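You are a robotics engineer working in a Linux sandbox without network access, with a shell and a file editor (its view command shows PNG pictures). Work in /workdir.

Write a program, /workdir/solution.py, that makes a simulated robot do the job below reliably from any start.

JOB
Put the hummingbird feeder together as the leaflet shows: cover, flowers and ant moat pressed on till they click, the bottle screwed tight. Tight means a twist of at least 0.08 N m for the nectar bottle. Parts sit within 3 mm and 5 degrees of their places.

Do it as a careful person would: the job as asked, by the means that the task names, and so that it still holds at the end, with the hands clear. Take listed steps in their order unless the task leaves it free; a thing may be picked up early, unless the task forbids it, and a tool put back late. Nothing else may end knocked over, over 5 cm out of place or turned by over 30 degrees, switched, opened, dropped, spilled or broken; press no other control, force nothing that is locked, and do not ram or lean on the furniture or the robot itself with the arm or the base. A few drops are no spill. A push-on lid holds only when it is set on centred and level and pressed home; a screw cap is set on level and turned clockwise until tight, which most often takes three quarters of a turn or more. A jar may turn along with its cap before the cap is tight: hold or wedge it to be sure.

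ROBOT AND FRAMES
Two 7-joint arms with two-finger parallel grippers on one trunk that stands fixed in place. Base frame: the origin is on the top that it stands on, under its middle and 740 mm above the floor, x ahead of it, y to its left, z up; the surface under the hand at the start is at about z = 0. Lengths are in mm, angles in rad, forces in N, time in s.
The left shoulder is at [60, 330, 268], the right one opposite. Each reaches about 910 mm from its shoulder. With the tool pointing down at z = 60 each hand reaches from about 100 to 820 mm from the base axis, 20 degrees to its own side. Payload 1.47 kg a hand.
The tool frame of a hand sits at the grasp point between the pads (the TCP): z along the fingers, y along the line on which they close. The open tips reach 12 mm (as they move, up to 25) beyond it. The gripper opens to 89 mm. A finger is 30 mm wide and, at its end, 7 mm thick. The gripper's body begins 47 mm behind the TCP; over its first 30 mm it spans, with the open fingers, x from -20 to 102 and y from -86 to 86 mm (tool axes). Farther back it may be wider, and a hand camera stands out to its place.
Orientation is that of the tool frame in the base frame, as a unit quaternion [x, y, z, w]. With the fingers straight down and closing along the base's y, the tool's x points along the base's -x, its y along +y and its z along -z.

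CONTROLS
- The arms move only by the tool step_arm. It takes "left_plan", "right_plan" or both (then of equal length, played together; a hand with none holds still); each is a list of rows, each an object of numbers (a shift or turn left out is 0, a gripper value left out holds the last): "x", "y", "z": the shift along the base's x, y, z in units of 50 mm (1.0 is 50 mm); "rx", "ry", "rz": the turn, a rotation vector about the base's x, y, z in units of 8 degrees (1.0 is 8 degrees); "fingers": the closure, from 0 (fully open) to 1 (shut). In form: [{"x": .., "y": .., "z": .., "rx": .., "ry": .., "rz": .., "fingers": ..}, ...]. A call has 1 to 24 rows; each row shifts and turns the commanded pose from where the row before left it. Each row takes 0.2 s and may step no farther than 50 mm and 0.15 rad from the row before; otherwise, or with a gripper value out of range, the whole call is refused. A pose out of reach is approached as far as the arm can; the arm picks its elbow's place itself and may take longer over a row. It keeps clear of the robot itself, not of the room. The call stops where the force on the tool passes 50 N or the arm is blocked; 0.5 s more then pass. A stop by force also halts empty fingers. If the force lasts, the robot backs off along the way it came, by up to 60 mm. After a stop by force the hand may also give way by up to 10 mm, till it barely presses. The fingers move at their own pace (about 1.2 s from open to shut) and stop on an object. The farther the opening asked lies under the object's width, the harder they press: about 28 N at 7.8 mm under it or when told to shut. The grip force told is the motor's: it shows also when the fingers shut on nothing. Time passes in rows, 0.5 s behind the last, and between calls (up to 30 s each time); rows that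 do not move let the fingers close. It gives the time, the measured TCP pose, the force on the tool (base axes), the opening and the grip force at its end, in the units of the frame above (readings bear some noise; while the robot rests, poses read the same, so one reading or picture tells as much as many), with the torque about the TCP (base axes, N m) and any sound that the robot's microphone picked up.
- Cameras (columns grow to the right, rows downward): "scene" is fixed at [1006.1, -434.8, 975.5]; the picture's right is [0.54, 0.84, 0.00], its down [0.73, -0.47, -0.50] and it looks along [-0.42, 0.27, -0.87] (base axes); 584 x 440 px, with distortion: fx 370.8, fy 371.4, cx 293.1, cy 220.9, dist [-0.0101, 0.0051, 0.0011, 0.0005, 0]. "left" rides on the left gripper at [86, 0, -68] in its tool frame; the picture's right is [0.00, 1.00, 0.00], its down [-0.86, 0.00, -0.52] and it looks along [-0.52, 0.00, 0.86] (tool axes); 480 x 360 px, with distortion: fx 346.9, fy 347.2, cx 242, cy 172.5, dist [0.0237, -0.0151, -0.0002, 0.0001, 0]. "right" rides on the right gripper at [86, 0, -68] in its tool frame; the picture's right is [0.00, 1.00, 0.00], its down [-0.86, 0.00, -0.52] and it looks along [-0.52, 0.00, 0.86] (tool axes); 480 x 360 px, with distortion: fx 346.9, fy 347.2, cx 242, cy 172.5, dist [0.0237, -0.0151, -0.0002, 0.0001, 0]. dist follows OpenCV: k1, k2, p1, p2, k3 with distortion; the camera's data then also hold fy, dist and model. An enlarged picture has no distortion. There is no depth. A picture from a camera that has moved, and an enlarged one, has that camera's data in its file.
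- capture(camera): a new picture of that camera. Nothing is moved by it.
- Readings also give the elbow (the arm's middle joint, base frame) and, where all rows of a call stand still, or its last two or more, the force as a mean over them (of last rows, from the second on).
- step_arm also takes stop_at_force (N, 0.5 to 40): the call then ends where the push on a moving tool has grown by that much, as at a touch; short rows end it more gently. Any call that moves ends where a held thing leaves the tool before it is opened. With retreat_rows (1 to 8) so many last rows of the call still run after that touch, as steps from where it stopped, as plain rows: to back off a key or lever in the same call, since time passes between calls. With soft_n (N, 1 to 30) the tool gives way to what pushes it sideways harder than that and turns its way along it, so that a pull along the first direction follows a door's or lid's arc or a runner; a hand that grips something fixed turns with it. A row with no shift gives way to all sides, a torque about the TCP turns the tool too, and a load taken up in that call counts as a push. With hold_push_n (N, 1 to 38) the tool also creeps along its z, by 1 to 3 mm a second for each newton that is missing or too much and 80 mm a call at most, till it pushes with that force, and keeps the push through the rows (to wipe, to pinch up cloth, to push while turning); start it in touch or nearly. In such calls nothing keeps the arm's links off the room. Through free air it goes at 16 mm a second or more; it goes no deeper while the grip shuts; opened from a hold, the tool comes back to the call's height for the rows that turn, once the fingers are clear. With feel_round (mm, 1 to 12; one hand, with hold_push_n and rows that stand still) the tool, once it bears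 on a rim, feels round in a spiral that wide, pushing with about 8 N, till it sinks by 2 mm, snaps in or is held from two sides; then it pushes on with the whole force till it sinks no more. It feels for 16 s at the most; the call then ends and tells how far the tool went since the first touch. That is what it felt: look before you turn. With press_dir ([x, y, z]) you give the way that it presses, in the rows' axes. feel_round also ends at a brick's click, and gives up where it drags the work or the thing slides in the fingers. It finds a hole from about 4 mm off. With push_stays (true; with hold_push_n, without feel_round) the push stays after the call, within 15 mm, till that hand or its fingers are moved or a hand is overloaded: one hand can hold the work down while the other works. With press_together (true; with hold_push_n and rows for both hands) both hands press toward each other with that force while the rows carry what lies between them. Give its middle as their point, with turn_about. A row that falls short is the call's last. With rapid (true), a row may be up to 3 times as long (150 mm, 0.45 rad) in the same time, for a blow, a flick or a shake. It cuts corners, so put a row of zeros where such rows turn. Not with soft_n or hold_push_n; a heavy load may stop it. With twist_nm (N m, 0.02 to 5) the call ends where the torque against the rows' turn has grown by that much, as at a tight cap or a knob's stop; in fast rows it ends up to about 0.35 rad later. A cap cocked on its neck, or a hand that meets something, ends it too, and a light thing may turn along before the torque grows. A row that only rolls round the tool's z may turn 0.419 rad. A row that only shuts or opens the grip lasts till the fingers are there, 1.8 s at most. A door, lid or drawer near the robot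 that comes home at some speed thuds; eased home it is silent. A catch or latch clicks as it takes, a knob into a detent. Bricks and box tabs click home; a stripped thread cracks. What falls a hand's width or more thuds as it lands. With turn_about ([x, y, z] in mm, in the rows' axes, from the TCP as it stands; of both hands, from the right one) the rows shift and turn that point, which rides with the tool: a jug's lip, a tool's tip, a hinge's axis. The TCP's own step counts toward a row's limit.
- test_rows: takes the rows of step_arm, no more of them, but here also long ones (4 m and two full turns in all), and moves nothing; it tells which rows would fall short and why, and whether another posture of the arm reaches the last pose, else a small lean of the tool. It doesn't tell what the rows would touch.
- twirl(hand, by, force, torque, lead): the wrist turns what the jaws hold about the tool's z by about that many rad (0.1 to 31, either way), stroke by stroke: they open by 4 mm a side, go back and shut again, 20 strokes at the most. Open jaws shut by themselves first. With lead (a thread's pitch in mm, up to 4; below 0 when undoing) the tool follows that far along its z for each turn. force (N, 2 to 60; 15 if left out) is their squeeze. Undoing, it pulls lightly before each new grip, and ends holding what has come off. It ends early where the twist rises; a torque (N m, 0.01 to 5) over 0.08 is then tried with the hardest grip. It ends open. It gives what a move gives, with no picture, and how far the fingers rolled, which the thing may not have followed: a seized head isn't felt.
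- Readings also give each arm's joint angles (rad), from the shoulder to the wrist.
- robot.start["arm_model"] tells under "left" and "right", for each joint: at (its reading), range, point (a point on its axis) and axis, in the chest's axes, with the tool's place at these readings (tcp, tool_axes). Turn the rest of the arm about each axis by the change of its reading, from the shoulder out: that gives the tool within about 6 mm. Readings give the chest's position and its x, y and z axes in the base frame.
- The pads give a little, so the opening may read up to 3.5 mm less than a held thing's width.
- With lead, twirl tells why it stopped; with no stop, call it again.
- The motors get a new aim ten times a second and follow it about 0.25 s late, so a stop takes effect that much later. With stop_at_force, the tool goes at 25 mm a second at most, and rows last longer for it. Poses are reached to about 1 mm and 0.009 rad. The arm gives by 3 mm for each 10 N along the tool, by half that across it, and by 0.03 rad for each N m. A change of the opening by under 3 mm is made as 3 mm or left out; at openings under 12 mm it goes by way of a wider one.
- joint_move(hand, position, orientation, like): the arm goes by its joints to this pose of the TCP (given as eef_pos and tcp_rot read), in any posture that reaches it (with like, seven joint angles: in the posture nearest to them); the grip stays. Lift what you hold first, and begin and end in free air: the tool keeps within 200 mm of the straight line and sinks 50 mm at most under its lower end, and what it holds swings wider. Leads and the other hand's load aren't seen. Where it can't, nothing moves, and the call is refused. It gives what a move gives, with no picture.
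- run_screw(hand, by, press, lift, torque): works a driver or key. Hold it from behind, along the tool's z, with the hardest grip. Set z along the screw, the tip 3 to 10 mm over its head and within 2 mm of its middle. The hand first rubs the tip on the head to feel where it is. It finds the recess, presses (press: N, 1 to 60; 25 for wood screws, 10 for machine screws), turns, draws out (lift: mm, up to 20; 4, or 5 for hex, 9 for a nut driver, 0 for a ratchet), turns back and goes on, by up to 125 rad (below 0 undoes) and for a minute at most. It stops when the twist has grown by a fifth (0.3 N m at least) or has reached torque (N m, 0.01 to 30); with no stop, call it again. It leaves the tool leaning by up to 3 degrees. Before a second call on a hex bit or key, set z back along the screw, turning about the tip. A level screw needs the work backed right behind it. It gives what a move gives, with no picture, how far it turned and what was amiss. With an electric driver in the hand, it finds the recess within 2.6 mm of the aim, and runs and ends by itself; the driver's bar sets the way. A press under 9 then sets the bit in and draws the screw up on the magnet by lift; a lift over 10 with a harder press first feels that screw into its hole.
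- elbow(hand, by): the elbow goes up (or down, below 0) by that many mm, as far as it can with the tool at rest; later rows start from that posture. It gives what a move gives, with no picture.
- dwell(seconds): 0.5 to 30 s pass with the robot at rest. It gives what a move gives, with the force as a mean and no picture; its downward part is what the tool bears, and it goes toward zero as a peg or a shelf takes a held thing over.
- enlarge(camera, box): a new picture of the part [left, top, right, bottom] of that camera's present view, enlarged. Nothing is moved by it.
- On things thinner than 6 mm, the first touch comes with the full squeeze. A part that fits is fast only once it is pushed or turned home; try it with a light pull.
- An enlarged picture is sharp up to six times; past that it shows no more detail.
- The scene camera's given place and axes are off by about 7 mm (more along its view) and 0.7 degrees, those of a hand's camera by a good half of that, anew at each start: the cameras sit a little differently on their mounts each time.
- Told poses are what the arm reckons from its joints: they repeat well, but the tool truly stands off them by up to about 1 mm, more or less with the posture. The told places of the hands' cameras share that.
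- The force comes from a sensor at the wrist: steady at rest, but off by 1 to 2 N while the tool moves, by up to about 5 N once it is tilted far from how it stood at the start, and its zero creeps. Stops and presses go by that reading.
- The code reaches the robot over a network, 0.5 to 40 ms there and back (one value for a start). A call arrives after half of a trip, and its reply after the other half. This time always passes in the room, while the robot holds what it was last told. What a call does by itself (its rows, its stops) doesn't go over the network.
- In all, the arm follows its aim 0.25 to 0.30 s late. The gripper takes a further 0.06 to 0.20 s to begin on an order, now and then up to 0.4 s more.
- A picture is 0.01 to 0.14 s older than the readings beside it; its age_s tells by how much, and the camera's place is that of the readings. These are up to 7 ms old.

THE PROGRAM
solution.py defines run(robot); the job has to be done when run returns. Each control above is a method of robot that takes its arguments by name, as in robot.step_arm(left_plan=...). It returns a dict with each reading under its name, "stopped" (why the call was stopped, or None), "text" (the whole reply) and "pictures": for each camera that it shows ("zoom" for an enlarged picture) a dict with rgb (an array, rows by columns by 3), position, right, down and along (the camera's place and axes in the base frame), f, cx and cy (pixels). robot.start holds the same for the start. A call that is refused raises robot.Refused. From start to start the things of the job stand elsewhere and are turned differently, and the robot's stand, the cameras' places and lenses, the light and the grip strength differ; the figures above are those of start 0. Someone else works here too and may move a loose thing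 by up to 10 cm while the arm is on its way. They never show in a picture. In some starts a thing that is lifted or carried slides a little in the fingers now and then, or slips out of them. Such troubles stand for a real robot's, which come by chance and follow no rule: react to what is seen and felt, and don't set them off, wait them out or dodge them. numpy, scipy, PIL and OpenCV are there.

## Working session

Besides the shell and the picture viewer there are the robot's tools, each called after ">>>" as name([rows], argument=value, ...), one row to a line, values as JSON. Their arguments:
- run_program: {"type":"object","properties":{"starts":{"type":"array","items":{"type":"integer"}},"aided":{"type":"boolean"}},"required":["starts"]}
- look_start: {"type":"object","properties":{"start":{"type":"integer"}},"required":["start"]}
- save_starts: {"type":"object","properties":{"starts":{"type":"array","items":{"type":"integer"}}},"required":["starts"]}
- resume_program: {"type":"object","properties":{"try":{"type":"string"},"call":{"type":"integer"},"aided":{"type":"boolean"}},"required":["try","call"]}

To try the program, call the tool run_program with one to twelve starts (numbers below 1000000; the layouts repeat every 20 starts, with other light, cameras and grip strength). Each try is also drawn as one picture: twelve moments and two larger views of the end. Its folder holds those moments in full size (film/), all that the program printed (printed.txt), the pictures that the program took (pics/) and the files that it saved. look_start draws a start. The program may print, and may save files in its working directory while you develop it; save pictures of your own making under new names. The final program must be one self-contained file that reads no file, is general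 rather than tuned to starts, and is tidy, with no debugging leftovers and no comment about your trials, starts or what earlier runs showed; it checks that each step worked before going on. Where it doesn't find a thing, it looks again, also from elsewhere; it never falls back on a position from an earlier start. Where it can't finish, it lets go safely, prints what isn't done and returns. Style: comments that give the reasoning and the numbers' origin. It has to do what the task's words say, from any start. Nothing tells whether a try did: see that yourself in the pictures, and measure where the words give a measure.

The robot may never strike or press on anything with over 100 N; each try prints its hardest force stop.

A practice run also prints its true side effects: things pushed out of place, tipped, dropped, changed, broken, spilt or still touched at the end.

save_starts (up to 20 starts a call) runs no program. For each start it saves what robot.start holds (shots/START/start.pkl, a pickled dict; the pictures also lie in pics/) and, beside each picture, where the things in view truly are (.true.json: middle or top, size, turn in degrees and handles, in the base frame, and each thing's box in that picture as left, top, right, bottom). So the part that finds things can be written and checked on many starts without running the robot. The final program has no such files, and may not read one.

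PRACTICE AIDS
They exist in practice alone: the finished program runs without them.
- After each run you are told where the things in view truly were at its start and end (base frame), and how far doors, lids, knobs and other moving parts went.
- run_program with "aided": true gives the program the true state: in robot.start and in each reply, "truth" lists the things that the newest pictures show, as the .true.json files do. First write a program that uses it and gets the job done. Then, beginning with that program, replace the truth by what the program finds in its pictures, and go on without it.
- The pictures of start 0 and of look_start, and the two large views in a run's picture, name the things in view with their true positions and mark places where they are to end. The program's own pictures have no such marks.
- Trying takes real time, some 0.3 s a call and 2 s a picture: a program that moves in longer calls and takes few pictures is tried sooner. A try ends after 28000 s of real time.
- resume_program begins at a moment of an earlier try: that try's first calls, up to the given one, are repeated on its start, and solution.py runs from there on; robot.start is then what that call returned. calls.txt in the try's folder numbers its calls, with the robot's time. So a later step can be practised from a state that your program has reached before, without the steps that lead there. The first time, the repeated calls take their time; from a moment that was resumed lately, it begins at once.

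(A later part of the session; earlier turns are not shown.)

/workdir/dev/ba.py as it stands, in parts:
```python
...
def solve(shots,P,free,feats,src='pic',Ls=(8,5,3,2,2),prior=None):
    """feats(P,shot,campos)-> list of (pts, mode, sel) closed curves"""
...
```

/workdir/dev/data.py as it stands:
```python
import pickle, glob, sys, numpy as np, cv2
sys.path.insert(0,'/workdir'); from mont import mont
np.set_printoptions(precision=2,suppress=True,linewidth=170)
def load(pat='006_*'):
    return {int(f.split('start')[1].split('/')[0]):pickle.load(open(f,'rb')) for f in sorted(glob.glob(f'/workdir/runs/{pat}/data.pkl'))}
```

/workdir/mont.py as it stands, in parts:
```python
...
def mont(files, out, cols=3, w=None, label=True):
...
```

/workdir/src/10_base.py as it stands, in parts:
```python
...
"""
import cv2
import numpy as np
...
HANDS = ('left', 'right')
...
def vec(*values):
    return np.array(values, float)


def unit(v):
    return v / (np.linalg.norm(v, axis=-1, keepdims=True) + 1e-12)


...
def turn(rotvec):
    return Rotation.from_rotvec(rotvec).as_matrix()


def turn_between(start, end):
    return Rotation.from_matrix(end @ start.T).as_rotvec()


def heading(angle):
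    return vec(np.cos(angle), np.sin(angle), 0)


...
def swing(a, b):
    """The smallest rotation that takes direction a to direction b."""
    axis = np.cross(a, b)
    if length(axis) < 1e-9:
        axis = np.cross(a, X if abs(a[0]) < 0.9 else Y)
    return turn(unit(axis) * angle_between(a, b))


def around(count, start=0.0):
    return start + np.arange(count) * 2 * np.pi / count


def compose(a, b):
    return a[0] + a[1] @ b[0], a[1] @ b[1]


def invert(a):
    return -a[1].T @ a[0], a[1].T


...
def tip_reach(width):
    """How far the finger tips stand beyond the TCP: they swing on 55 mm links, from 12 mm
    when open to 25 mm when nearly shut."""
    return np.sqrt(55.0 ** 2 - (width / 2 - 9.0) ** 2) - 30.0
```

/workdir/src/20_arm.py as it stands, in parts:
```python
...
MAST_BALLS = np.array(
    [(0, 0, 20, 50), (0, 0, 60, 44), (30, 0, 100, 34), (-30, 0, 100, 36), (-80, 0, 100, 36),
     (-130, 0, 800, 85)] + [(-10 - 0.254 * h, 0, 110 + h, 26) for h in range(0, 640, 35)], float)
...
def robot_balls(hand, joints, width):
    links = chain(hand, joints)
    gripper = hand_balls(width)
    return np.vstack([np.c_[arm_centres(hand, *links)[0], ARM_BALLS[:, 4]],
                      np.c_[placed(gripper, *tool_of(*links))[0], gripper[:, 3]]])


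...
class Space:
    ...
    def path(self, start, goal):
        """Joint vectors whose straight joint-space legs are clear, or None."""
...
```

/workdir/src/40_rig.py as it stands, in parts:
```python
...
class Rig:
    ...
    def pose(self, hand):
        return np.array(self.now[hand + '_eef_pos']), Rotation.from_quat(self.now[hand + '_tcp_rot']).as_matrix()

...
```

View /workdir/v/a.png

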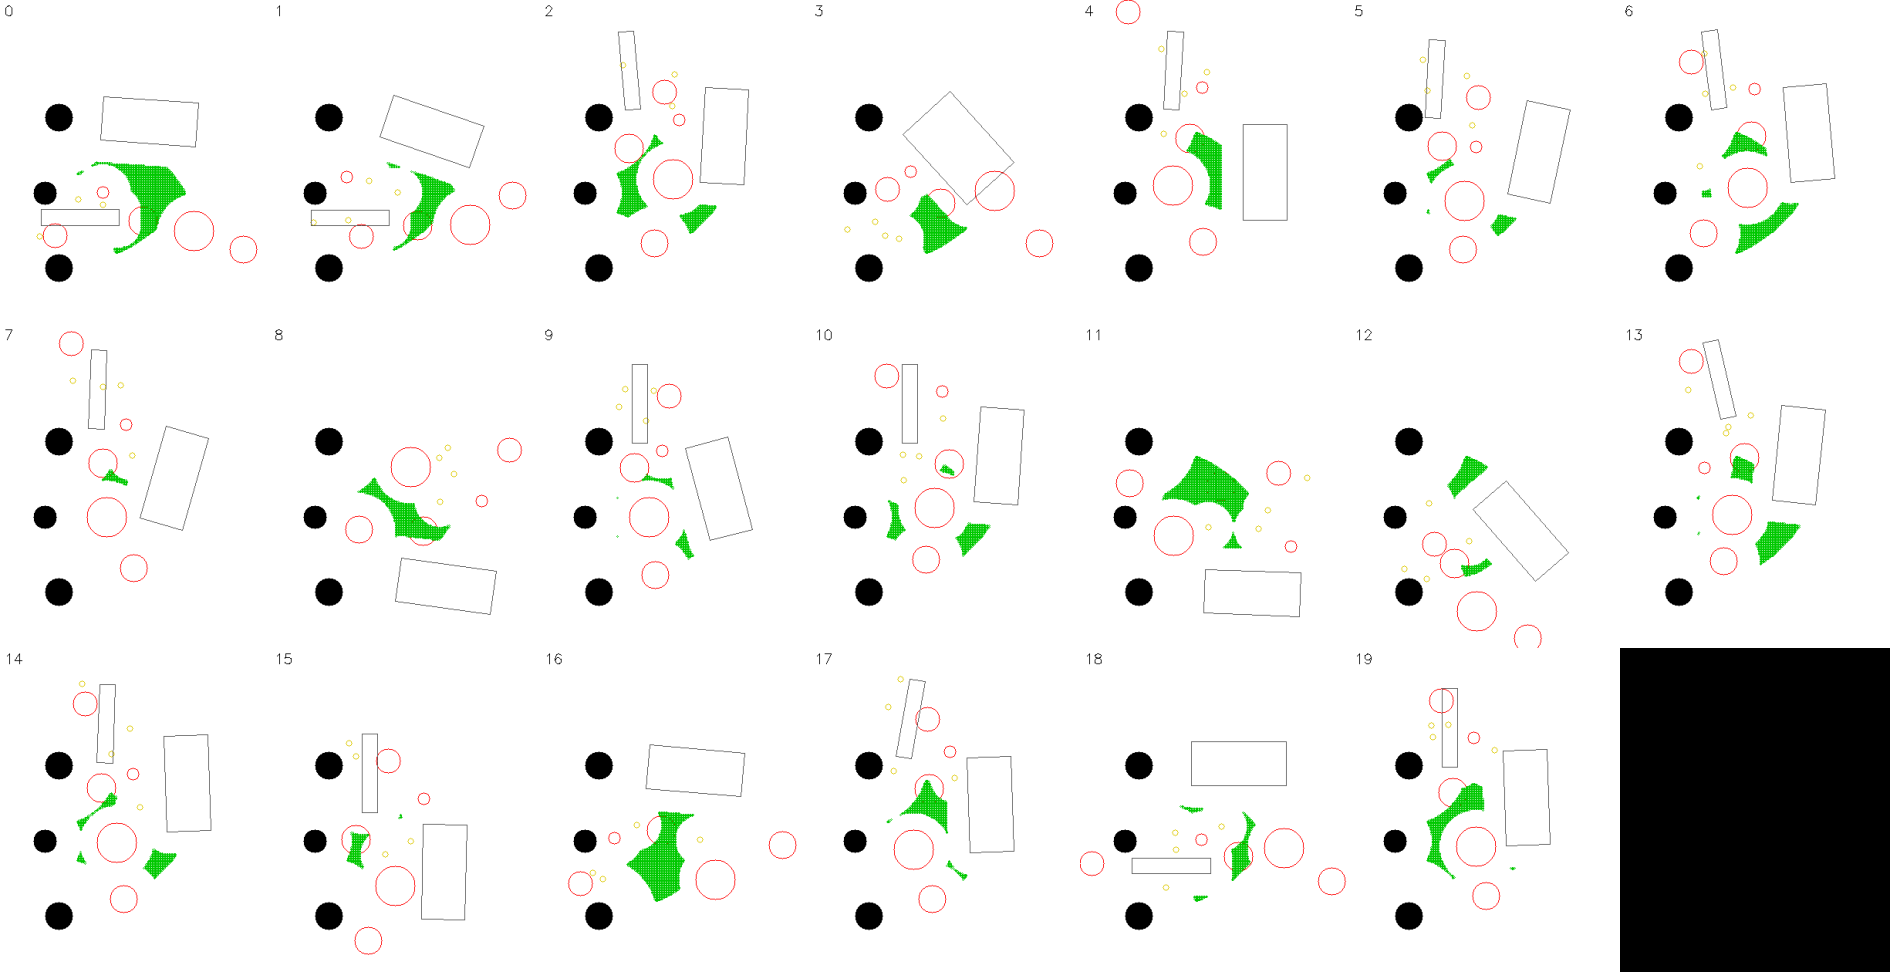

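```bash
cd /workdir && cat > src/30_view.py <<'EOF'


# ---------------------------------------------------------------- pictures

# A hand camera's nominal place and axes (right, down, along) in its tool frame.
CAMERA_MOUNT = vec(86.6, 0, -67.5), turn(-0.5437 * Y) @ turn(np.pi / 2 * Z)
NO_CORRECTION = np.zeros(3), np.eye(3)


def outline_of(pixels):
    """Indices of the convex hull's corners, clockwise on the screen."""
    return cv2.convexHull(pixels.astype('f4'), returnPoints=False)[:, 0]


def fill(mask, pixels):
    cv2.fillConvexPoly(mask, np.round(np.clip(pixels[outline_of(pixels)], -3e4, 3e4)).astype('i4'), 1)


class View:
    """One picture, freed of distortion, with its camera and with the robot as it stood."""

    def __init__(self, picture, camera, correction, balls, tool=None, width=None):
        self.camera, self.balls, self.tool, self.width = camera, balls, tool, width
        axes = np.c_[picture['right'], picture['down'], picture['along']]
        self.told = np.array(picture['position'], float), Rotation.from_matrix(axes).as_matrix()
        self.at, self.axes = compose(self.told, correction)
        self.focal = vec(picture['f'], picture.get('fy', picture['f']))
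        self.middle = vec(picture['cx'], picture['cy'])
        self.rgb = np.asarray(picture['rgb'], 'u1')
        self.size = np.array(self.rgb.shape[1::-1])
        if np.any(picture.get('dist', 0)):
            maps = cv2.initUndistortRectifyMap(self.lens(), np.array(picture['dist'], float), None,
                                               self.lens(), tuple(self.size), cv2.CV_32FC1)
            self.rgb = cv2.remap(self.rgb, *maps, cv2.INTER_CUBIC, borderMode=cv2.BORDER_REPLICATE)

    def lens(self):
        return np.vstack([np.c_[np.diag(self.focal), self.middle], Z])

    def depth(self, points):
        return (points - self.at) @ self.axes[:, 2]

    def project(self, points):
        local = (points - self.at) @ self.axes
        return local[..., :2] / np.maximum(local[..., 2:], 5) * self.focal + self.middle

    def rays(self, pixels):
        flat = (np.asarray(pixels) - self.middle) / self.focal
        return np.concatenate([flat, np.ones(flat.shape[:-1] + (1,))], -1) @ self.axes.T

    def ground(self, pixels, height):
        rays = self.rays(pixels)
        return self.at + rays * (height - self.at[2]) / np.minimum(rays[..., 2:], -0.02)

    def pixels_per_mm(self, point):
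        return self.focal[0] / max(self.depth(point), 20)

    def sample(self, image, pixels):
        pixels = pixels.astype('f4')
        return cv2.remap(image, pixels[..., 0], pixels[..., 1], cv2.INTER_LINEAR, borderMode=cv2.BORDER_REPLICATE)

    def shows(self, points, margin=3):
        """Whether points lie in the picture and off the robot."""
        pixels = self.project(points)
        inside = ((pixels >= margin) & (pixels < self.size - 1 - margin)).all(-1)
        column, row = np.moveaxis(np.where(inside[..., None], np.round(pixels), 0).astype(int), -1, 0)
        return inside & (self.robot_mask[row, column] == 0)

    @cached_property
    def robot_mask(self):
        """Where the robot may be. The camera's own fingers are drawn exactly, the rest as balls."""
        mask = np.zeros(self.rgb.shape[:2], 'u1')
        if self.camera in HANDS:
            for piece in fingers_shape(self.width).pieces:
                fill(mask, self.project(self.tool[0] + piece @ self.tool[1].T))
            grow = 2 * int(0.7 * self.pixels_per_mm(self.tool[0])) + 3
            mask = cv2.dilate(mask, np.ones((grow, grow), 'u1'))
        balls = [MAST_BALLS] + [self.balls[hand][:8 if hand == self.camera else None] for hand in HANDS]
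        for *centre, radius in np.vstack(balls):
            if self.depth(centre) > radius + 10:
                ring = circle(radius, 0, 12) @ swing(Z, centre - self.at).T
                fill(mask, self.project(centre + ring))
        return mask

    @cached_property
    def logs(self):
        """Log colours, in which a colour cast is a mere offset. The 12 tames the grain in the dark."""
        return np.log(cv2.GaussianBlur(self.rgb.astype('f4'), (0, 0), 0.8) + 12)

    @cached_property
    def tints(self):
        """Magenta against green, and green against blue, both zero on the grey that prevails."""
        red, green, blue = np.moveaxis(self.logs, -1, 0)
        tints = np.dstack([red + blue - 2 * green, green - blue])
        grey = (np.abs(tints) < (0.2, 0.35)).all(-1) & (green > np.log(60))
        return tints - (np.median(tints[grey], axis=0) if grey.sum() > 500 else 0)

    def colour(self, name):
        """How much each pixel looks like a part's colour, from 0 to 1. The divisors are what the
        palest, gleaming spots of such a part still reach."""
        magenta, yellow = np.moveaxis(self.tints, -1, 0)
        if name == 'dark':
            light = self.logs.mean(-1)
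            return np.clip((np.percentile(light, 80) - light) / 1.0, 0, 1)
        return np.clip({'red': magenta / 0.6, 'pink': magenta / 0.12, 'yellow': yellow / 1.3}[name], 0, 1)
EOF
cat > src/32_shapes.py <<'EOF'


# ---------------------------------------------------------------- the parts' shapes

def circle(radius, z, count=48):
    angles = around(count)
    return np.c_[radius * np.cos(angles), radius * np.sin(angles), np.full(count, float(z))]


def lathe(profile, count=48):
    """The corner points of a convex body of revolution, from (radius, height) pairs."""
    return np.vstack([circle(radius, z, count) for radius, z in profile])


def slab(half_width, y_range, end, corner):
    """A finger's plate: 45 mm long up to its end, where the corners are rounded."""
    rim = [(half_width - corner * (1 - np.cos(a)), end - corner * (1 - np.sin(a)))
           for a in np.linspace(0, np.pi / 2, 4)] + [(half_width, end - 45)]
    return np.array([(side * x, y, z) for x, z in rim for side in (-1, 1) for y in y_range])


class Shape:
    """A thing as convex pieces, in a frame at its foot with z up as it sits in the feeder.

    Holes are dark discs that face up, each with the pieces that can hide it. Stripes are thin red
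    circles. A bore is a pair of circles through which the table shows."""

    def __init__(self, colour, pieces, holes=(), stripes=(), bore=()):
        self.colour, self.pieces, self.holes, self.stripes, self.bore = colour, pieces, holes, stripes, bore
        self.points = np.vstack(pieces)
        self.centre = Z * (self.points[:, 2].min() + self.points[:, 2].max()) / 2
        self.size = 2 * np.linalg.norm(self.points - self.centre, axis=1).max()


def fingers_shape(width):
    """Both fingers in the tool frame: rubber pad, steel plate and the block behind it."""
    tip, half = tip_reach(width), width / 2
    return Shape('dark', [piece * vec(1, side, 1) for side in (-1, 1) for piece in (
        slab(14.0, (half, half + 2), tip - 0.5, 3), slab(15.0, (half + 2, half + 7), tip, 3),
        slab(14.0, (half + 7, half + 13), tip - 9, 2))])


# All sizes were measured by fitting these shapes to close-ups from many sides.
PORTS = [43.0 * heading(a) for a in around(4)]
PETALS = [7.5 * heading(a) for a in around(5)]
BASIN = Shape('red', [lathe([(50, 0), (65.4, 15), (65.4, 18)]), lathe([(60, 18), (60, 39.5)])])
RING = Shape('dark', [lathe([(91.5, 10), (91.5, 19)], 72), lathe([(64.5, 0), (64.5, 10)])],
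             bore=(circle(61.5, 0), circle(61.5, 10)))
COVER = Shape('red', [lathe([(63.5, 0), (63.5, 13)]), lathe([(19, 13), (19, 30)], 24)]
              + [port + lathe([(9.5, 13), (9.5, 24)], 16) for port in PORTS],
              holes=[(circle(14, 28.5), ())] + [(port + circle(4.75, 22.6, 24), (1,)) for port in PORTS])
FLOWER = Shape('yellow', [lathe([(3.9, 0), (4.65, 1), (4.65, 9)], 16),
                          lathe([(6.75, 12), (6.75, 21), (5, 24.7)], 20)]
               + [petal + lathe([(7.5, 9), (7.5, 12.2)], 24) for petal in PETALS],
               holes=[(circle(1.75, 24.7, 16), ())])
BOTTLE = Shape('pink', [lathe([(13.5, 0), (13.5, 22)], 24), lathe([(13.5, 22), (27, 48), (27, 103)]),
                        lathe([(21, 103), (21, 120)], 32)],
               stripes=[circle(27.2, z) for z in (60, 74, 88)])
MOAT = Shape('red', [lathe([(24, 0), (24, 15)]), lathe([(28, 15), (28, 40)])])
EOF
cat > src/34_fit.py <<'EOF'


# ---------------------------------------------------------------- fitting shapes to pictures

def edge_normals(corners):
    along = unit(np.roll(corners, -1, 0) - corners)
    return along[:, ::-1] * (1, -1)


def outside_by(corners, pixels):
    """How many pixels each point lies outside a convex outline; below zero inside."""
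    normals = edge_normals(corners)
    return (pixels @ normals.T - (corners * normals).sum(1)).max(1)


def contour(shape, pose, view, spacing):
    """Points on the lines that the shape shows from this camera, about spacing pixels apart.

    Returns their places in the shape's frame, the lines' normals in the picture (pointing off the
    shape's colour), and each one's kind: 0 outline, 1 hole, 2 stripe."""
    camera = (view.at - pose[0]) @ pose[1]

    def traced(points, step):
        pixels = view.project(pose[0] + points @ pose[1].T)
        hull = outline_of(pixels)
        corners, ends = pixels[hull], np.c_[points, pixels][np.r_[hull, hull[0]]]
        run = np.r_[0, np.cumsum(np.linalg.norm(np.diff(ends[:, 3:], axis=0), axis=1) + 1e-6)]
        stops = np.interp(np.arange(step / 2, run[-1] + step / 2, step), run, np.arange(len(run)))
        side = np.minimum(stops.astype(int), len(hull) - 1)
        samples = ends[side] + (ends[side + 1] - ends[side]) * (stops - side)[:, None]
        return corners, samples[:, :3], samples[:, 3:], edge_normals(corners)[side]

    found = []

    def keep(trace, wanted, sign, kind):
        found.append(np.c_[trace[1], sign * trace[3], np.full(len(trace[1]), kind)][wanted])

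    def clear_of(trace, others):
        return np.all([outside_by(other[0], trace[2]) > 0.5 for other in others] + [trace[2][:, 0] < 1e9], 0)

    pieces = [traced(piece, spacing) for piece in shape.pieces]
    for trace in pieces:
        keep(trace, clear_of(trace, [other for other in pieces if other is not trace]), 1, 0)
    for points, hiders in shape.holes:
        if unit(camera - points[0])[2] > 0.2:
            trace = traced(points, spacing / 2)
            keep(trace, clear_of(trace, [pieces[i] for i in hiders]), -1, 1)
    bore = [traced(points, spacing) for points in shape.bore]
    for trace, other in zip(bore, bore[::-1]):
        keep(trace, ~clear_of(trace, [other]), -1, 1)
    for points in shape.stripes:
        trace = traced(points, spacing)
        keep(trace, (unit(trace[1] * (1, 1, 0)) * unit(camera - trace[1])).sum(1) > 0.25, 1, 2)
    found = np.vstack(found)
    return found[:, :3], found[:, 3:5], found[:, 5]


def matches(shape, pose, view, reach, colour):
    """Looks up to reach mm to both sides of the shape's contour for the picture's own lines.

    Returns the contour points that the picture can show, for each the normal of the plane through
    the camera and the line that was found, and how clear that line is, from 0 to 1."""
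    scale = view.pixels_per_mm(pose[0] + pose[1] @ shape.centre)
    local, normals, kinds = contour(shape, pose, view, np.clip(shape.size * scale / 45, 2, 8))
    points = pose[0] + local @ pose[1].T
    shown = view.shows(points)
    if shown.sum() < 8:
        return np.zeros((0, 3)), np.zeros((0, 3)), np.zeros(0)
    local, normals, kinds, pixels = local[shown], normals[shown], kinds[shown], view.project(points[shown])
    half = int(max(reach * scale, 2)) + 1
    steps = np.arange(-half - 4, half + 5)
    across = pixels[:, None] + steps[:, None] * normals[:, None]
    logs, tint = view.sample(view.logs, across), view.sample(colour, across)
    middle = np.arange(4, len(steps) - 4)
    # An edge is a change of colour; it counts fully where the part's own colour ends there.
    linear = np.exp(logs / 2)
    change = np.linalg.norm(linear[:, middle + 1] - linear[:, middle - 1], axis=-1)
    ending = np.clip(tint[:, middle - 3] - tint[:, middle + 3], 0, 1)
    if shape.colour != 'dark':
        darkening = np.clip((logs[:, middle - 3] - logs[:, middle + 3]).max(-1), 0, 1)
        ending = np.where(kinds[:, None] == 1, np.maximum(ending, darkening), ending)
    clear = np.tanh(change / 0.8) * (0.15 + 0.85 * np.tanh(ending / 0.4))
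    # A stripe is a narrow dip in the green.
    dip = np.clip(np.minimum(logs[:, middle - 4, 1], logs[:, middle + 4, 1]) - logs[:, middle, 1], 0, None)
    change = np.where(kinds[:, None] == 2, dip, change)
    clear = np.where(kinds[:, None] == 2, np.tanh(dip / 0.2), clear)
    padded = np.pad(change, ((0, 0), (1, 1)), constant_values=np.inf)
    peaks = (change >= padded[:, :-2]) & (change >= padded[:, 2:])
    best = np.argmax(peaks * clear * np.exp(-0.5 * (steps[middle] / half) ** 2), 1).clip(1, len(middle) - 2)
    each = np.arange(len(best))
    before, top, after = (change[each, best + i] for i in (-1, 0, 1))
    offset = steps[middle][best] + np.clip((after - before) / (2 * (2 * top - before - after) + 1e-6), -1, 1)
    hits = pixels + offset[:, None] * normals
    planes = unit(np.cross(view.rays(hits), view.rays(hits + normals[:, ::-1] * (1, -1))))
    return local, planes, (peaks * clear)[each, best]


def fit(shape, pose, views, slack, reaches=(8, 5, 3, 2, 1.2), frame=np.eye(3)):
    """Moves a shape from a first guess till its contour lies on the lines in the views.

    slack: how far the guess may be off, as three shifts and three turns in the axes of frame.
    Returns the pose and the share of the contour that the worst of the views bears out."""
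    colours = [view.colour(shape.colour) for view in views]
    (start, first_rotation), rotation = pose, pose[1]
    centre = first = start + rotation @ shape.centre
    hold = np.kron(np.eye(2), frame.T) / np.array(slack, float)[:, None]
    for reach in reaches:
        found = [matches(shape, (centre - rotation @ shape.centre, rotation), view, reach, colour)
                 for view, colour in zip(views, colours)]
        local, planes, clear = (np.concatenate(column) for column in zip(*found))
        which = np.repeat(np.arange(len(views)), [len(each[0]) for each in found])
        cameras = np.array([view.at for view in views])[which]
        pixel = np.array([1 / view.pixels_per_mm(centre) for view in views])[which]
        for narrowing in (0.6, 0.3, 0.2, 0.2):
            arms = (local - shape.centre) @ rotation.T
            misses = (planes * (centre + arms - cameras)).sum(1)
            spread = np.maximum(reach * narrowing, 0.7 * pixel)
            # Neighbouring points share their errors, so together they weigh as about 30 would.
            weights = clear / (1 + (misses / spread) ** 2) ** 2 / spread ** 2 * 30 * len(views) / max(len(local), 30)
            slopes = np.c_[planes, np.cross(arms, planes)]
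            moved = hold @ np.r_[centre - first, turn_between(first_rotation, rotation)]
            step = np.linalg.solve(slopes.T * weights @ slopes + hold.T @ hold,
                                   -slopes.T @ (weights * misses) - hold.T @ moved)
            centre, rotation = centre + step[:3], turn(step[3:]) @ rotation
    borne = np.minimum(clear / 0.5, 1) * (np.abs(misses) < 0.35 + pixel)
    share = min(borne[which == i].sum() / max((which == i).sum(), 25) for i in range(len(views)))
    return (centre - rotation @ shape.centre, rotation), float(share)
EOF
sed -i 's/^import cv2$/from functools import cached_property\n\nimport cv2/' src/10_base.py
cat >> dev/data.py <<'EOF'
import builtins
def lib():
    src=''.join(open(f).read() for f in sorted(glob.glob('/workdir/src/*.py')))
    open('/tmp/sol.py','w').write(src); sys.path.insert(0,'/tmp'); import sol; return sol
S=lib(); globals().update({k:v for k,v in vars(S).items() if not k.startswith('__')})
def mk(v,corr=None):
    at,ax=v['told']
    pic=dict(rgb=v['rgb'],position=at,right=ax[:,0],down=ax[:,1],along=ax[:,2],f=v['focal'][0],fy=v['focal'][1],cx=v['middle'][0],cy=v['middle'][1],dist=v.get('dist',0))
    balls={h:robot_balls(h,v['joints'][h],89) for h in HANDS} if 'joints' in v else v['balls']
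    w=View(pic,v['camera'],corr or NO_CORRECTION,balls,v['tool'],v['width']); w.tag=v.get('tag'); w.thing=v.get('thing'); return w
def draw(view,shape,pose,text='',k=2,gamma=1):
    im=cv2.resize((255*(view.rgb[:,:,::-1]/255.)**gamma).astype('u1'),None,fx=k,fy=k,interpolation=cv2.INTER_CUBIC)
    loc,n,kind=contour(shape,pose,view,4); P=pose[0]+loc@pose[1].T
    for u,ok in zip(view.project(P),view.shows(P)): cv2.circle(im,tuple(np.round((u*k+(k-1)/2)*8).astype(int).tolist()),6,(0,255,0) if ok else (255,0,0),-1,shift=3)
    cv2.putText(im,text,(4,22),0,.7,(0,255,255),2); return im
EOF
cd dev && cat > t.py <<'EOF'
from data import *
import time
A=load(); ims=[]
SH={'basin':BASIN,'ring':RING,'cover':COVER,'moat':MOAT,'flower':FLOWER,'bottle':BOTTLE}
for s in (0,12):
  done=set()
  for v in A[s]['views']:
    if v['tag']!='close': continue
    t=v['thing']; k=t['name'].split()[-1]
    if k in done: continue
    done.add(k); w=mk(v); sh=SH[k]; c=np.array(t['centre']); yaw=np.radians(t['yaw'])
    R=turn(Z*(yaw+{'cover':np.pi/4,'flower':np.pi/5}.get(k,0)))
    if k=='bottle': R=swing(Z,heading(yaw+np.pi/2))
    t0=time.time(); pose,sc=fit(sh,(c-R@sh.centre,R),[w],(10,10,10,.02,.02,.3))
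    print(s,k,pose[0]+pose[1]@sh.centre-c,round(sc,2),round(time.time()-t0,2)); ims.append(draw(w,sh,pose,k))
mont(ims,'/workdir/v/a.png',4,480)
EOF
python3 t.py
```

```text
0 flower [-4.31 -0.26 -4.32] 0.99 0.06
0 basin [ 0.65 -6.23 -8.95] 0.95 0.03
0 moat [  3.82  -0.27 -13.52] 0.94 0.03
0 ring [-0.72 -2.9  -2.93] 0.73 0.03
0 cover [-1.22 -2.26  2.66] 0.97 0.04
12 flower [-2.92  1.01 -3.13] 0.95 0.04
12 bottle [0.76 6.48 1.75] 0.71 0.03
12 basin [-3.94  0.64 -7.23] 0.98 0.02
12 moat [-0.95 -1.06 -1.94] 0.35 0.03
12 ring [ 0.55 -2.09 -5.14] 0.78 0.04
12 cover [6.31 0.82 0.63] 0.99 0.04
```

View /workdir/v/a.png

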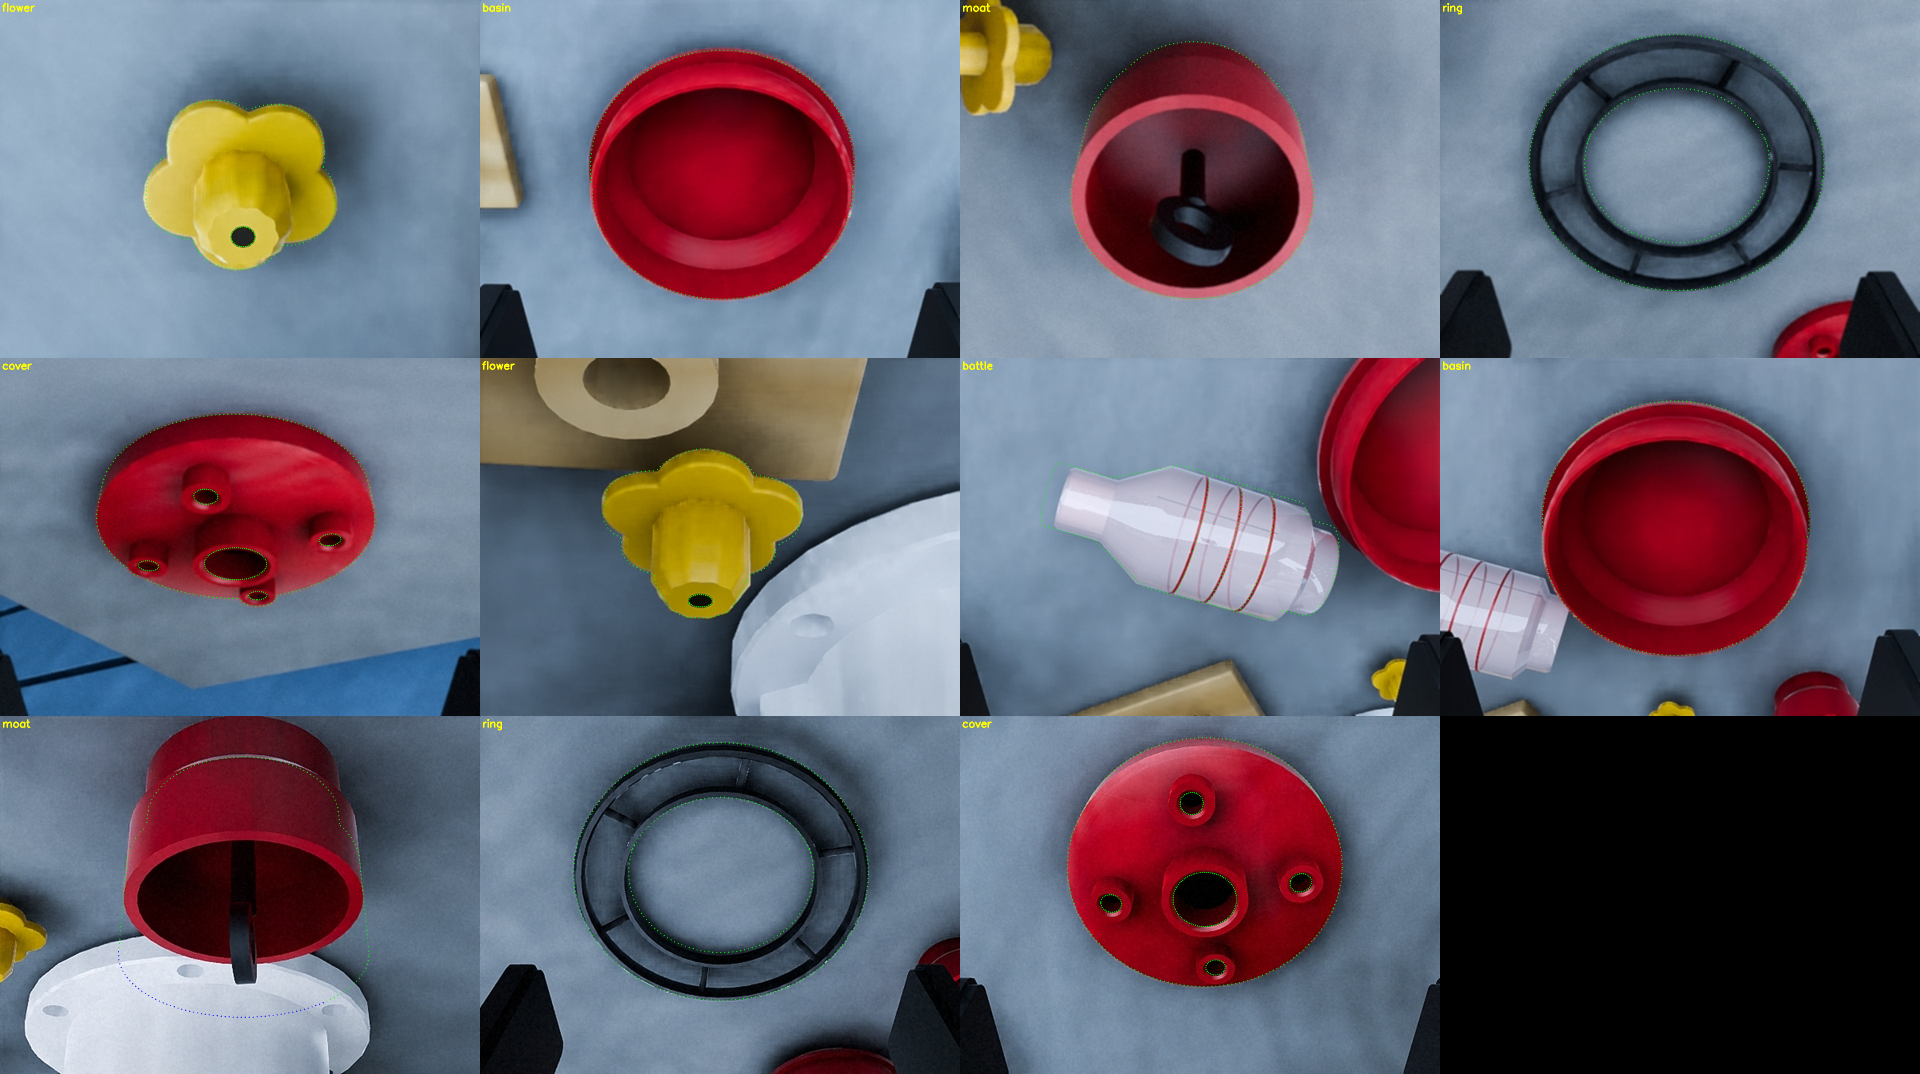

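```bash
cd /workdir/dev && cat > ba2.py <<'EOF'
from data import *
from scipy.optimize import least_squares
from scipy.sparse import lil_matrix
import time, json, os
DIM=dict(
 finger=dict(px=14,pin=.5,pc=3,pt=2,qx=15,qc=3,qt=7,qin=0,bx=14,bin=9,bt=13,gap=0),
 basin=dict(r0=50,fr=65.4,f0=15,f1=18,R=60,H=39.5),
 ring=dict(R=91,z0=10,z1=19,r=61.5,h=10),
 cover=dict(R=63.8,H=13,hr=14,hz=28.5,D=43,pr=4.75,pz=22.6),
 flower=dict(c=7.5,r=7.5,z0=9,z1=12.2,br=6.75,bz=21,tr=5,H=24.7,dr=1.75,sr=4.65),
 bottle=dict(nr=13.5,nz=20,R=27,cz=47,ez=103,er=21,ez2=106,s0=58,ds=14,sr=27.2),
 moat=dict(sr=24,sz=17,R=28,H=42))
if os.path.exists('dims.json'):
    for k,v in json.load(open('dims.json')).items(): DIM[k].update({a:b for a,b in v.items() if a in DIM[k]})
def shape(k,d,w=88.9):
    class D: pass
    D=type('D',(),d)
    if k=='finger':
        tip,h=tip_reach(w),w/2+D.gap
        return Shape('dark',[p*vec(1,s,1) for s in(-1,1) for p in(slab(D.px,(h,h+D.pt),tip-D.pin,D.pc),slab(D.qx,(h+D.pt,h+D.qt),tip-D.qin,D.qc),slab(D.bx,(h+D.qt,h+D.bt),tip-D.bin,2))])
    if k=='basin': return Shape('red',[lathe([(D.r0,0),(D.fr,D.f0),(D.fr,D.f1)]),lathe([(D.R,18),(D.R,D.H)])])
    if k=='ring': return Shape('dark',[lathe([(D.R,D.z0),(D.R,D.z1)],72),lathe([(64.5,0),(64.5,10)])],bore=(circle(D.r,0),circle(D.r,D.h)))
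    if k=='cover':
        P=[D.D*heading(a) for a in around(4)]
        return Shape('red',[lathe([(D.R,0),(D.R,D.H)]),lathe([(19,13),(19,30)],24)]+[p+lathe([(9.5,13),(9.5,24)],16) for p in P],holes=[(circle(D.hr,D.hz),())]+[(p+circle(D.pr,D.pz,24),(1,)) for p in P])
    if k=='flower': return Shape('yellow',[lathe([(D.sr-.75,0),(D.sr,1),(D.sr,9)],16),lathe([(D.br,12),(D.br,D.bz),(D.tr,D.H)],20)]+[D.c*heading(a)+lathe([(D.r,D.z0),(D.r,D.z1)],24) for a in around(5)],holes=[(circle(D.dr,D.H,16),())])
    if k=='bottle': return Shape('pink',[lathe([(D.nr,0),(D.nr,D.nz)],24),lathe([(D.nr,D.nz),(D.R,D.cz),(D.R,D.ez),(D.er,D.ez2)]),lathe([(D.er,D.ez2),(D.er,120)],32)],stripes=[circle(D.sr,D.s0+i*D.ds) for i in range(3)])
    if k=='moat': return Shape('red',[lathe([(D.sr,0),(D.sr,D.sz)]),lathe([(D.R,D.sz),(D.R,D.H)])])
def hits(sh,pose,w,reach):
    loc,pl,cl=matches(sh,pose,w,reach,w.colour(sh.colour))
    sc=w.pixels_per_mm(pose[0]+pose[1]@sh.centre)
    l2,n,kind=contour(sh,pose,w,np.clip(sh.size*sc/45,2,8)); P=pose[0]+l2@pose[1].T; ok=w.shows(P)
    if not len(loc): return np.zeros((0,2)),np.zeros(0)
    n,kind,uv=n[ok],kind[ok],w.project(P[ok]); a=(w.rays(uv)*pl).sum(1); b=(w.rays(uv+n)*pl).sum(1)
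    g=cl>.45
    return (uv+n*(a/(a-b))[:,None])[g],kind[g]
def dist(sh,pose,w,uv,kind):
    def ob(p,u):
        px=w.project(pose[0]+p@pose[1].T); return outside_by(px[outline_of(px)],u)
    r=np.zeros(len(uv))
    def near(L): L=np.array(L); return L[np.argmin(abs(L),0),np.arange(L.shape[1])]
    if (kind==0).any(): r[kind==0]=np.min([ob(p,uv[kind==0]) for p in sh.pieces],0)
    if (kind==1).any(): r[kind==1]=near([ob(p,uv[kind==1]) for p,_ in sh.holes]) if sh.holes else np.max([ob(p,uv[kind==1]) for p in sh.bore],0)
    if (kind==2).any(): r[kind==2]=near([ob(p,uv[kind==2]) for p in sh.stripes])
    return r/w.pixels_per_mm(pose[0]+pose[1]@sh.centre)
A=load(sys.argv[1]); X0={}; SIG={}; OBS=[]; BASE={}
for k,d in DIM.items():
    for a,b in d.items(): X0[(k,a)]=np.array([float(b)]); SIG[(k,a)]=np.array([.05 if (k,a) in(('finger','gap'),('finger','qin'),('flower','H')) else 2.])
NECK={12:-260,3:146,8:-137,19:113}
for s,D in A.items():
    for h in HANDS:
        F=[mk(v) for v in D['views'] if v['tag']=='finger' and v['camera']==h]
        for w in F: w.robot_mask=np.zeros(w.rgb.shape[:2],'u1')
        pose,sc=fit(shape('finger',DIM['finger']),F[0].tool,F,(5,5,5,.008,.008,.008),(7,6,4,3,2,1,.6))
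        corr=compose(compose(invert(F[0].told),F[0].tool),compose(invert(pose),F[0].told))
        X0[(s,h)]=np.r_[corr[0],turn_between(np.eye(3),corr[1])]; SIG[(s,h)]=vec(8,8,8,.02,.02,.02)
        print(s,h,'told mount',compose(invert(F[0].tool),F[0].told)[0],'finger corr',corr[0],np.degrees(X0[(s,h)][3:]),round(sc,2))
        for w in F: OBS.append(dict(k='finger',w=w,m=(s,h),p=None,e=None))
    for i,v in enumerate(D['views']):
        if v['tag']!='close': continue
        t=v['thing']; k=t['name'].split()[-1]; c=np.array(t['centre']); key=(s,k,tuple(c))
        if k=='flower' and (t['tilt'] or c[2]>14): continue
        if k=='bottle' and s not in NECK: continue
        m=X0[(s,v['camera'])]; w=mk(v,(m[:3],turn(m[3:]))); sh=shape(k,DIM[k])
        R=turn(Z*(np.radians(t['yaw'])+{'cover':np.pi/4,'flower':np.pi/5}.get(k,0))); o=c*(1,1,0)
        if k=='bottle': R=swing(Z,-heading(np.radians(NECK[s]))); o=c-R@(60*Z)
        p,sc=fit(sh,(o,R),[w],(3,3,1,.005,.005,.1),(5,4,3,2,1.2))
        if sc<.55: print('skip',key,round(sc,2)); continue
        if key not in X0:
            BASE[key]=(o,R); X0[key]=np.zeros(6); SIG[key]=vec(1.2,1.2,.05,1e-3,1e-3,.1) if k=='flower' else vec(.4,.4,.05,1e-4,1e-4,.05) if k!='bottle' else vec(1,1,.4,.01,.01,.02)
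        X0[(s,i)]=np.zeros(3); SIG[(s,i)]=vec(.5,.5,.5)
        OBS.append(dict(k=k,w=w,m=(s,v['camera']),p=key,e=(s,i)))
keys=list(X0); off=dict(zip(keys,np.cumsum([0]+[len(X0[k]) for k in keys]))); x=np.concatenate([X0[k] for k in keys]); sig=np.concatenate([SIG[k] for k in keys])
prior=x.copy()
for k in keys:
    if k[1] in HANDS: prior[off[k]:off[k]+6]=0
get=lambda x,k:x[off[k]:off[k]+len(X0[k])]
def shapes(x): return {k:shape(k,{a:get(x,(k,a))[0] for a in d}) for k,d in DIM.items()}
def setup(x,o):
    m=get(x,o['m']); w=o['w']; w.at,w.axes=compose(w.told,(m[:3],turn(m[3:])))
    if o['p'] is None: return w.tool
    w.at=w.at+get(x,o['e']); d=get(x,o['p']); b=BASE[o['p']]; return b[0]+d[:3],turn(d[3:])@b[1]
def res(x,split=False):
    SH=shapes(x); r=[]
    for o in OBS:
        d=dist(SH[o['k']],setup(x,o),o['w'],*o['h']); s=.12 if o['k'] in('flower','finger') else .3
        r.append(d if split else np.sign(d)*np.sqrt(np.log1p((d/s)**2))*np.sqrt(40/max(len(d),40)))
    return r if split else np.r_[np.concatenate(r),(x-prior)/sig]
for reach in (3,2,1.2,.8):
    SH=shapes(x)
    for o in OBS: o['h']=hits(SH[o['k']],setup(x,o),o['w'],reach)
    n=sum(len(o['h'][0]) for o in OBS); J=lil_matrix((n+len(x),len(x)),dtype=int); i=0
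    for o in OBS:
        m=len(o['h'][0])
        for k in [o['m'],o['p'],o['e']]+[(o['k'],a) for a in DIM[o['k']]]:
            if k: J[i:i+m,off[k]:off[k]+len(X0[k])]=1
        i+=m
    for j in range(len(x)): J[n+j,j]=1
    sc=np.minimum(sig,1)*np.where(sig<.15,.3,1)
    r=least_squares(lambda y:res(x+(y-1)*sc),np.ones(len(x)),jac_sparsity=J,diff_step=.01,max_nfev=8,x_scale='jac',tr_options=dict(atol=1e-10,btol=1e-10)); x=x+(r.x-1)*sc; print(reach,r.cost,flush=True)
out={k:{a:round(float(get(x,(k,a))[0]),2) for a in d} for k,d in DIM.items()}; json.dump(out,open('dims.json','w'))
R=res(x,True)
for k in DIM: print(k,out[k],'medres',round(np.median(abs(np.concatenate([r for r,o in zip(R,OBS) if o['k']==k]))),3))
for k in keys:
    if k[1] in HANDS: print(k,get(x,k)[:3],np.degrees(get(x,k)[3:]))
print('view err rms',np.sqrt(np.mean([get(x,o['e'])**2 for o in OBS if o['e']],0)))
pickle.dump({k:get(x,k) for k in keys if k[1] in HANDS},open('mounts.pkl','wb'))
SH=shapes(x); ims=[]
for k,n in (('finger',4),('bottle',4),('moat',2),('ring',2)):
    ims+=[draw(o['w'],SH[k],setup(x,o),k,gamma=.6) for o in OBS if o['k']==k][:n]
mont(ims,'/workdir/v/a.png',4,480)
EOF
time python3 ba2.py '006_*'
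```

```text
0 left told mount [ 86.89  -0.34 -66.28] finger corr [-0.35 -0.6  -5.6 ] [0.12 0.13 0.17] 0.35
0 right told mount [ 87.01  -0.35 -68.53] finger corr [ 1.31 -1.06  5.41] [ 0.09 -0.   -0.12] 0.56
skip (0, 'basin', (np.float64(432.0), np.float64(-124.0), np.float64(20.0))) 0.44
skip (0, 'basin', (np.float64(432.0), np.float64(-124.0), np.float64(20.0))) 0.45
skip (0, 'moat', (np.float64(253.0), np.float64(2.0), np.float64(28.0))) 0.25
skip (0, 'moat', (np.float64(253.0), np.float64(2.0), np.float64(28.0))) 0.27
skip (0, 'basin', (np.float64(432.0), np.float64(-124.0), np.float64(20.0))) 0.39
skip (0, 'basin', (np.float64(432.0), np.float64(-124.0), np.float64(20.0))) 0.45
skip (0, 'ring', (np.float64(656.0), np.float64(-168.0), np.float64(10.0))) 0.53
12 left told mount [ 86.8   -0.21 -66.16] finger corr [ 2.44  2.81 -3.15] [0.16 0.01 0.08] 0.41
12 right told mount [ 86.73  -0.23 -69.08] finger corr [-1.94  1.59  1.13] [0.05 0.01 0.21] 0.36
skip (12, 'moat', (np.float64(190.0), np.float64(-347.0), np.float64(28.0))) 0.45
skip (12, 'moat', (np.float64(190.0), np.float64(-347.0), np.float64(28.0))) 0.21
16 left told mount [ 86.84   0.34 -66.51] finger corr [-2.75 -1.61 -7.55] [0.11 0.05 0.14] 0.43
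16 right told mount [ 86.64   0.37 -69.09] finger corr [ 0.08 -3.09 -1.1 ] [ 0.18  0.14 -0.03] 0.4
skip (16, 'basin', (np.float64(334.0), np.float64(47.0), np.float64(20.0))) 0.48
skip (16, 'basin', (np.float64(334.0), np.float64(47.0), np.float64(20.0))) 0.51
skip (16, 'moat', (np.float64(129.0), np.float64(12.0), np.float64(28.0))) 0.27
skip (16, 'moat', (np.float64(129.0), np.float64(12.0), np.float64(28.0))) 0.33
skip (16, 'basin', (np.float64(334.0), np.float64(47.0), np.float64(20.0))) 0.53
skip (16, 'basin', (np.float64(334.0), np.float64(47.0), np.float64(20.0))) 0.53
skip (16, 'ring', (np.float64(575.0), np.float64(-171.0), np.float64(10.0))) 0.51
19 left told mount [ 86.52  -0.14 -66.53] finger corr [ 1.09 -3.43 -2.66] [0.11 0.16 0.02] 0.44
19 right told mount [ 86.4   -0.23 -68.56] finger corr [-2.54  2.51 -1.35] [ 0.13  0.08 -0.32] 0.51
skip (19, 'basin', (np.float64(254.0), np.float64(212.0), np.float64(20.0))) 0.54
skip (19, 'moat', (np.float64(344.0), np.float64(454.0), np.float64(28.0))) 0.38
skip (19, 'moat', (np.float64(344.0), np.float64(454.0), np.float64(28.0))) 0.38
3 left told mount [ 86.95  -0.11 -66.51] finger corr [2.06 0.52 0.46] [0.15 0.12 0.17] 0.42
3 right told mount [ 86.54  -0.3  -68.68] finger corr [-2.04  4.19  3.36] [ 0.01 -0.25 -0.35] 0.43
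skip (3, 'ring', (np.float64(614.0), np.float64(10.0), np.float64(10.0))) 0.4
skip (3, 'moat', (np.float64(242.0), np.float64(94.0), np.float64(28.0))) 0.35
skip (3, 'moat', (np.float64(242.0), np.float64(94.0), np.float64(28.0))) 0.05
8 left told mount [ 87.01  -0.11 -66.45] finger corr [4.67 2.53 6.52] [0.15 0.12 0.13] 0.45
8 right told mount [ 87.14  -0.56 -68.52] finger corr [ 1.57 -3.33 -7.14] [ 0.14 -0.12 -0.46] 0.45
skip (8, 'ring', (np.float64(420.0), np.float64(220.0), np.float64(10.0))) 0.51
skip (8, 'ring', (np.float64(420.0), np.float64(220.0), np.float64(10.0))) 0.45
skip (8, 'moat', (np.float64(734.0), np.float64(71.0), np.float64(28.0))) 0.3
skip (8, 'moat', (np.float64(734.0), np.float64(71.0), np.float64(28.0))) 0.27
3 1641.3802101849992
2 1350.2772437987542
1.2 1139.0405054205673
0.8 1036.9159054009763
finger {'px': 14.71, 'pin': 3.51, 'pc': 3.13, 'pt': 3.31, 'qx': 14.1, 'qc': 4.4, 'qt': 8.16, 'qin': 0.02, 'bx': 12.66, 'bin': 13.39, 'bt': 11.33, 'gap': -0.11} medres 0.038
basin {'r0': 50.0, 'fr': 65.74, 'f0': 13.8, 'f1': 17.47, 'R': 60.91, 'H': 36.52} medres 0.166
ring {'R': 90.86, 'z0': 14.1, 'z1': 15.5, 'r': 61.45, 'h': 11.53} medres 0.151
cover {'R': 64.21, 'H': 11.27, 'hr': 14.17, 'hz': 28.29, 'D': 43.3, 'pr': 4.93, 'pz': 22.45} medres 0.136
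flower {'c': 8.49, 'r': 7.29, 'z0': 8.67, 'z1': 10.11, 'br': 7.32, 'bz': 21.21, 'tr': 4.98, 'H': 24.76, 'dr': 1.81, 'sr': 4.65} medres 0.054
bottle {'nr': 13.99, 'nz': 19.64, 'R': 27.34, 'cz': 40.39, 'ez': 103.4, 'er': 19.79, 'ez2': 108.94, 's0': 55.73, 'ds': 15.08, 'sr': 27.59} medres 0.103Traceback (most recent call last):
  File "/workdir/dev/ba2.py", line 103, in <module>
    for k in DIM: print(k,out[k],'medres',round(np.median(abs(np.concatenate([r for r,o in zip(R,OBS) if o['k']==k]))),3))
                                                              ~~~~~~~~~~~~~~^^^^^^^^^^^^^^^^^^^^^^^^^^^^^^^^^^^^^^^^
ValueError: need at least one array to concatenate

real	0m45.375s
user	0m50.549s
sys	0m0.747s
```

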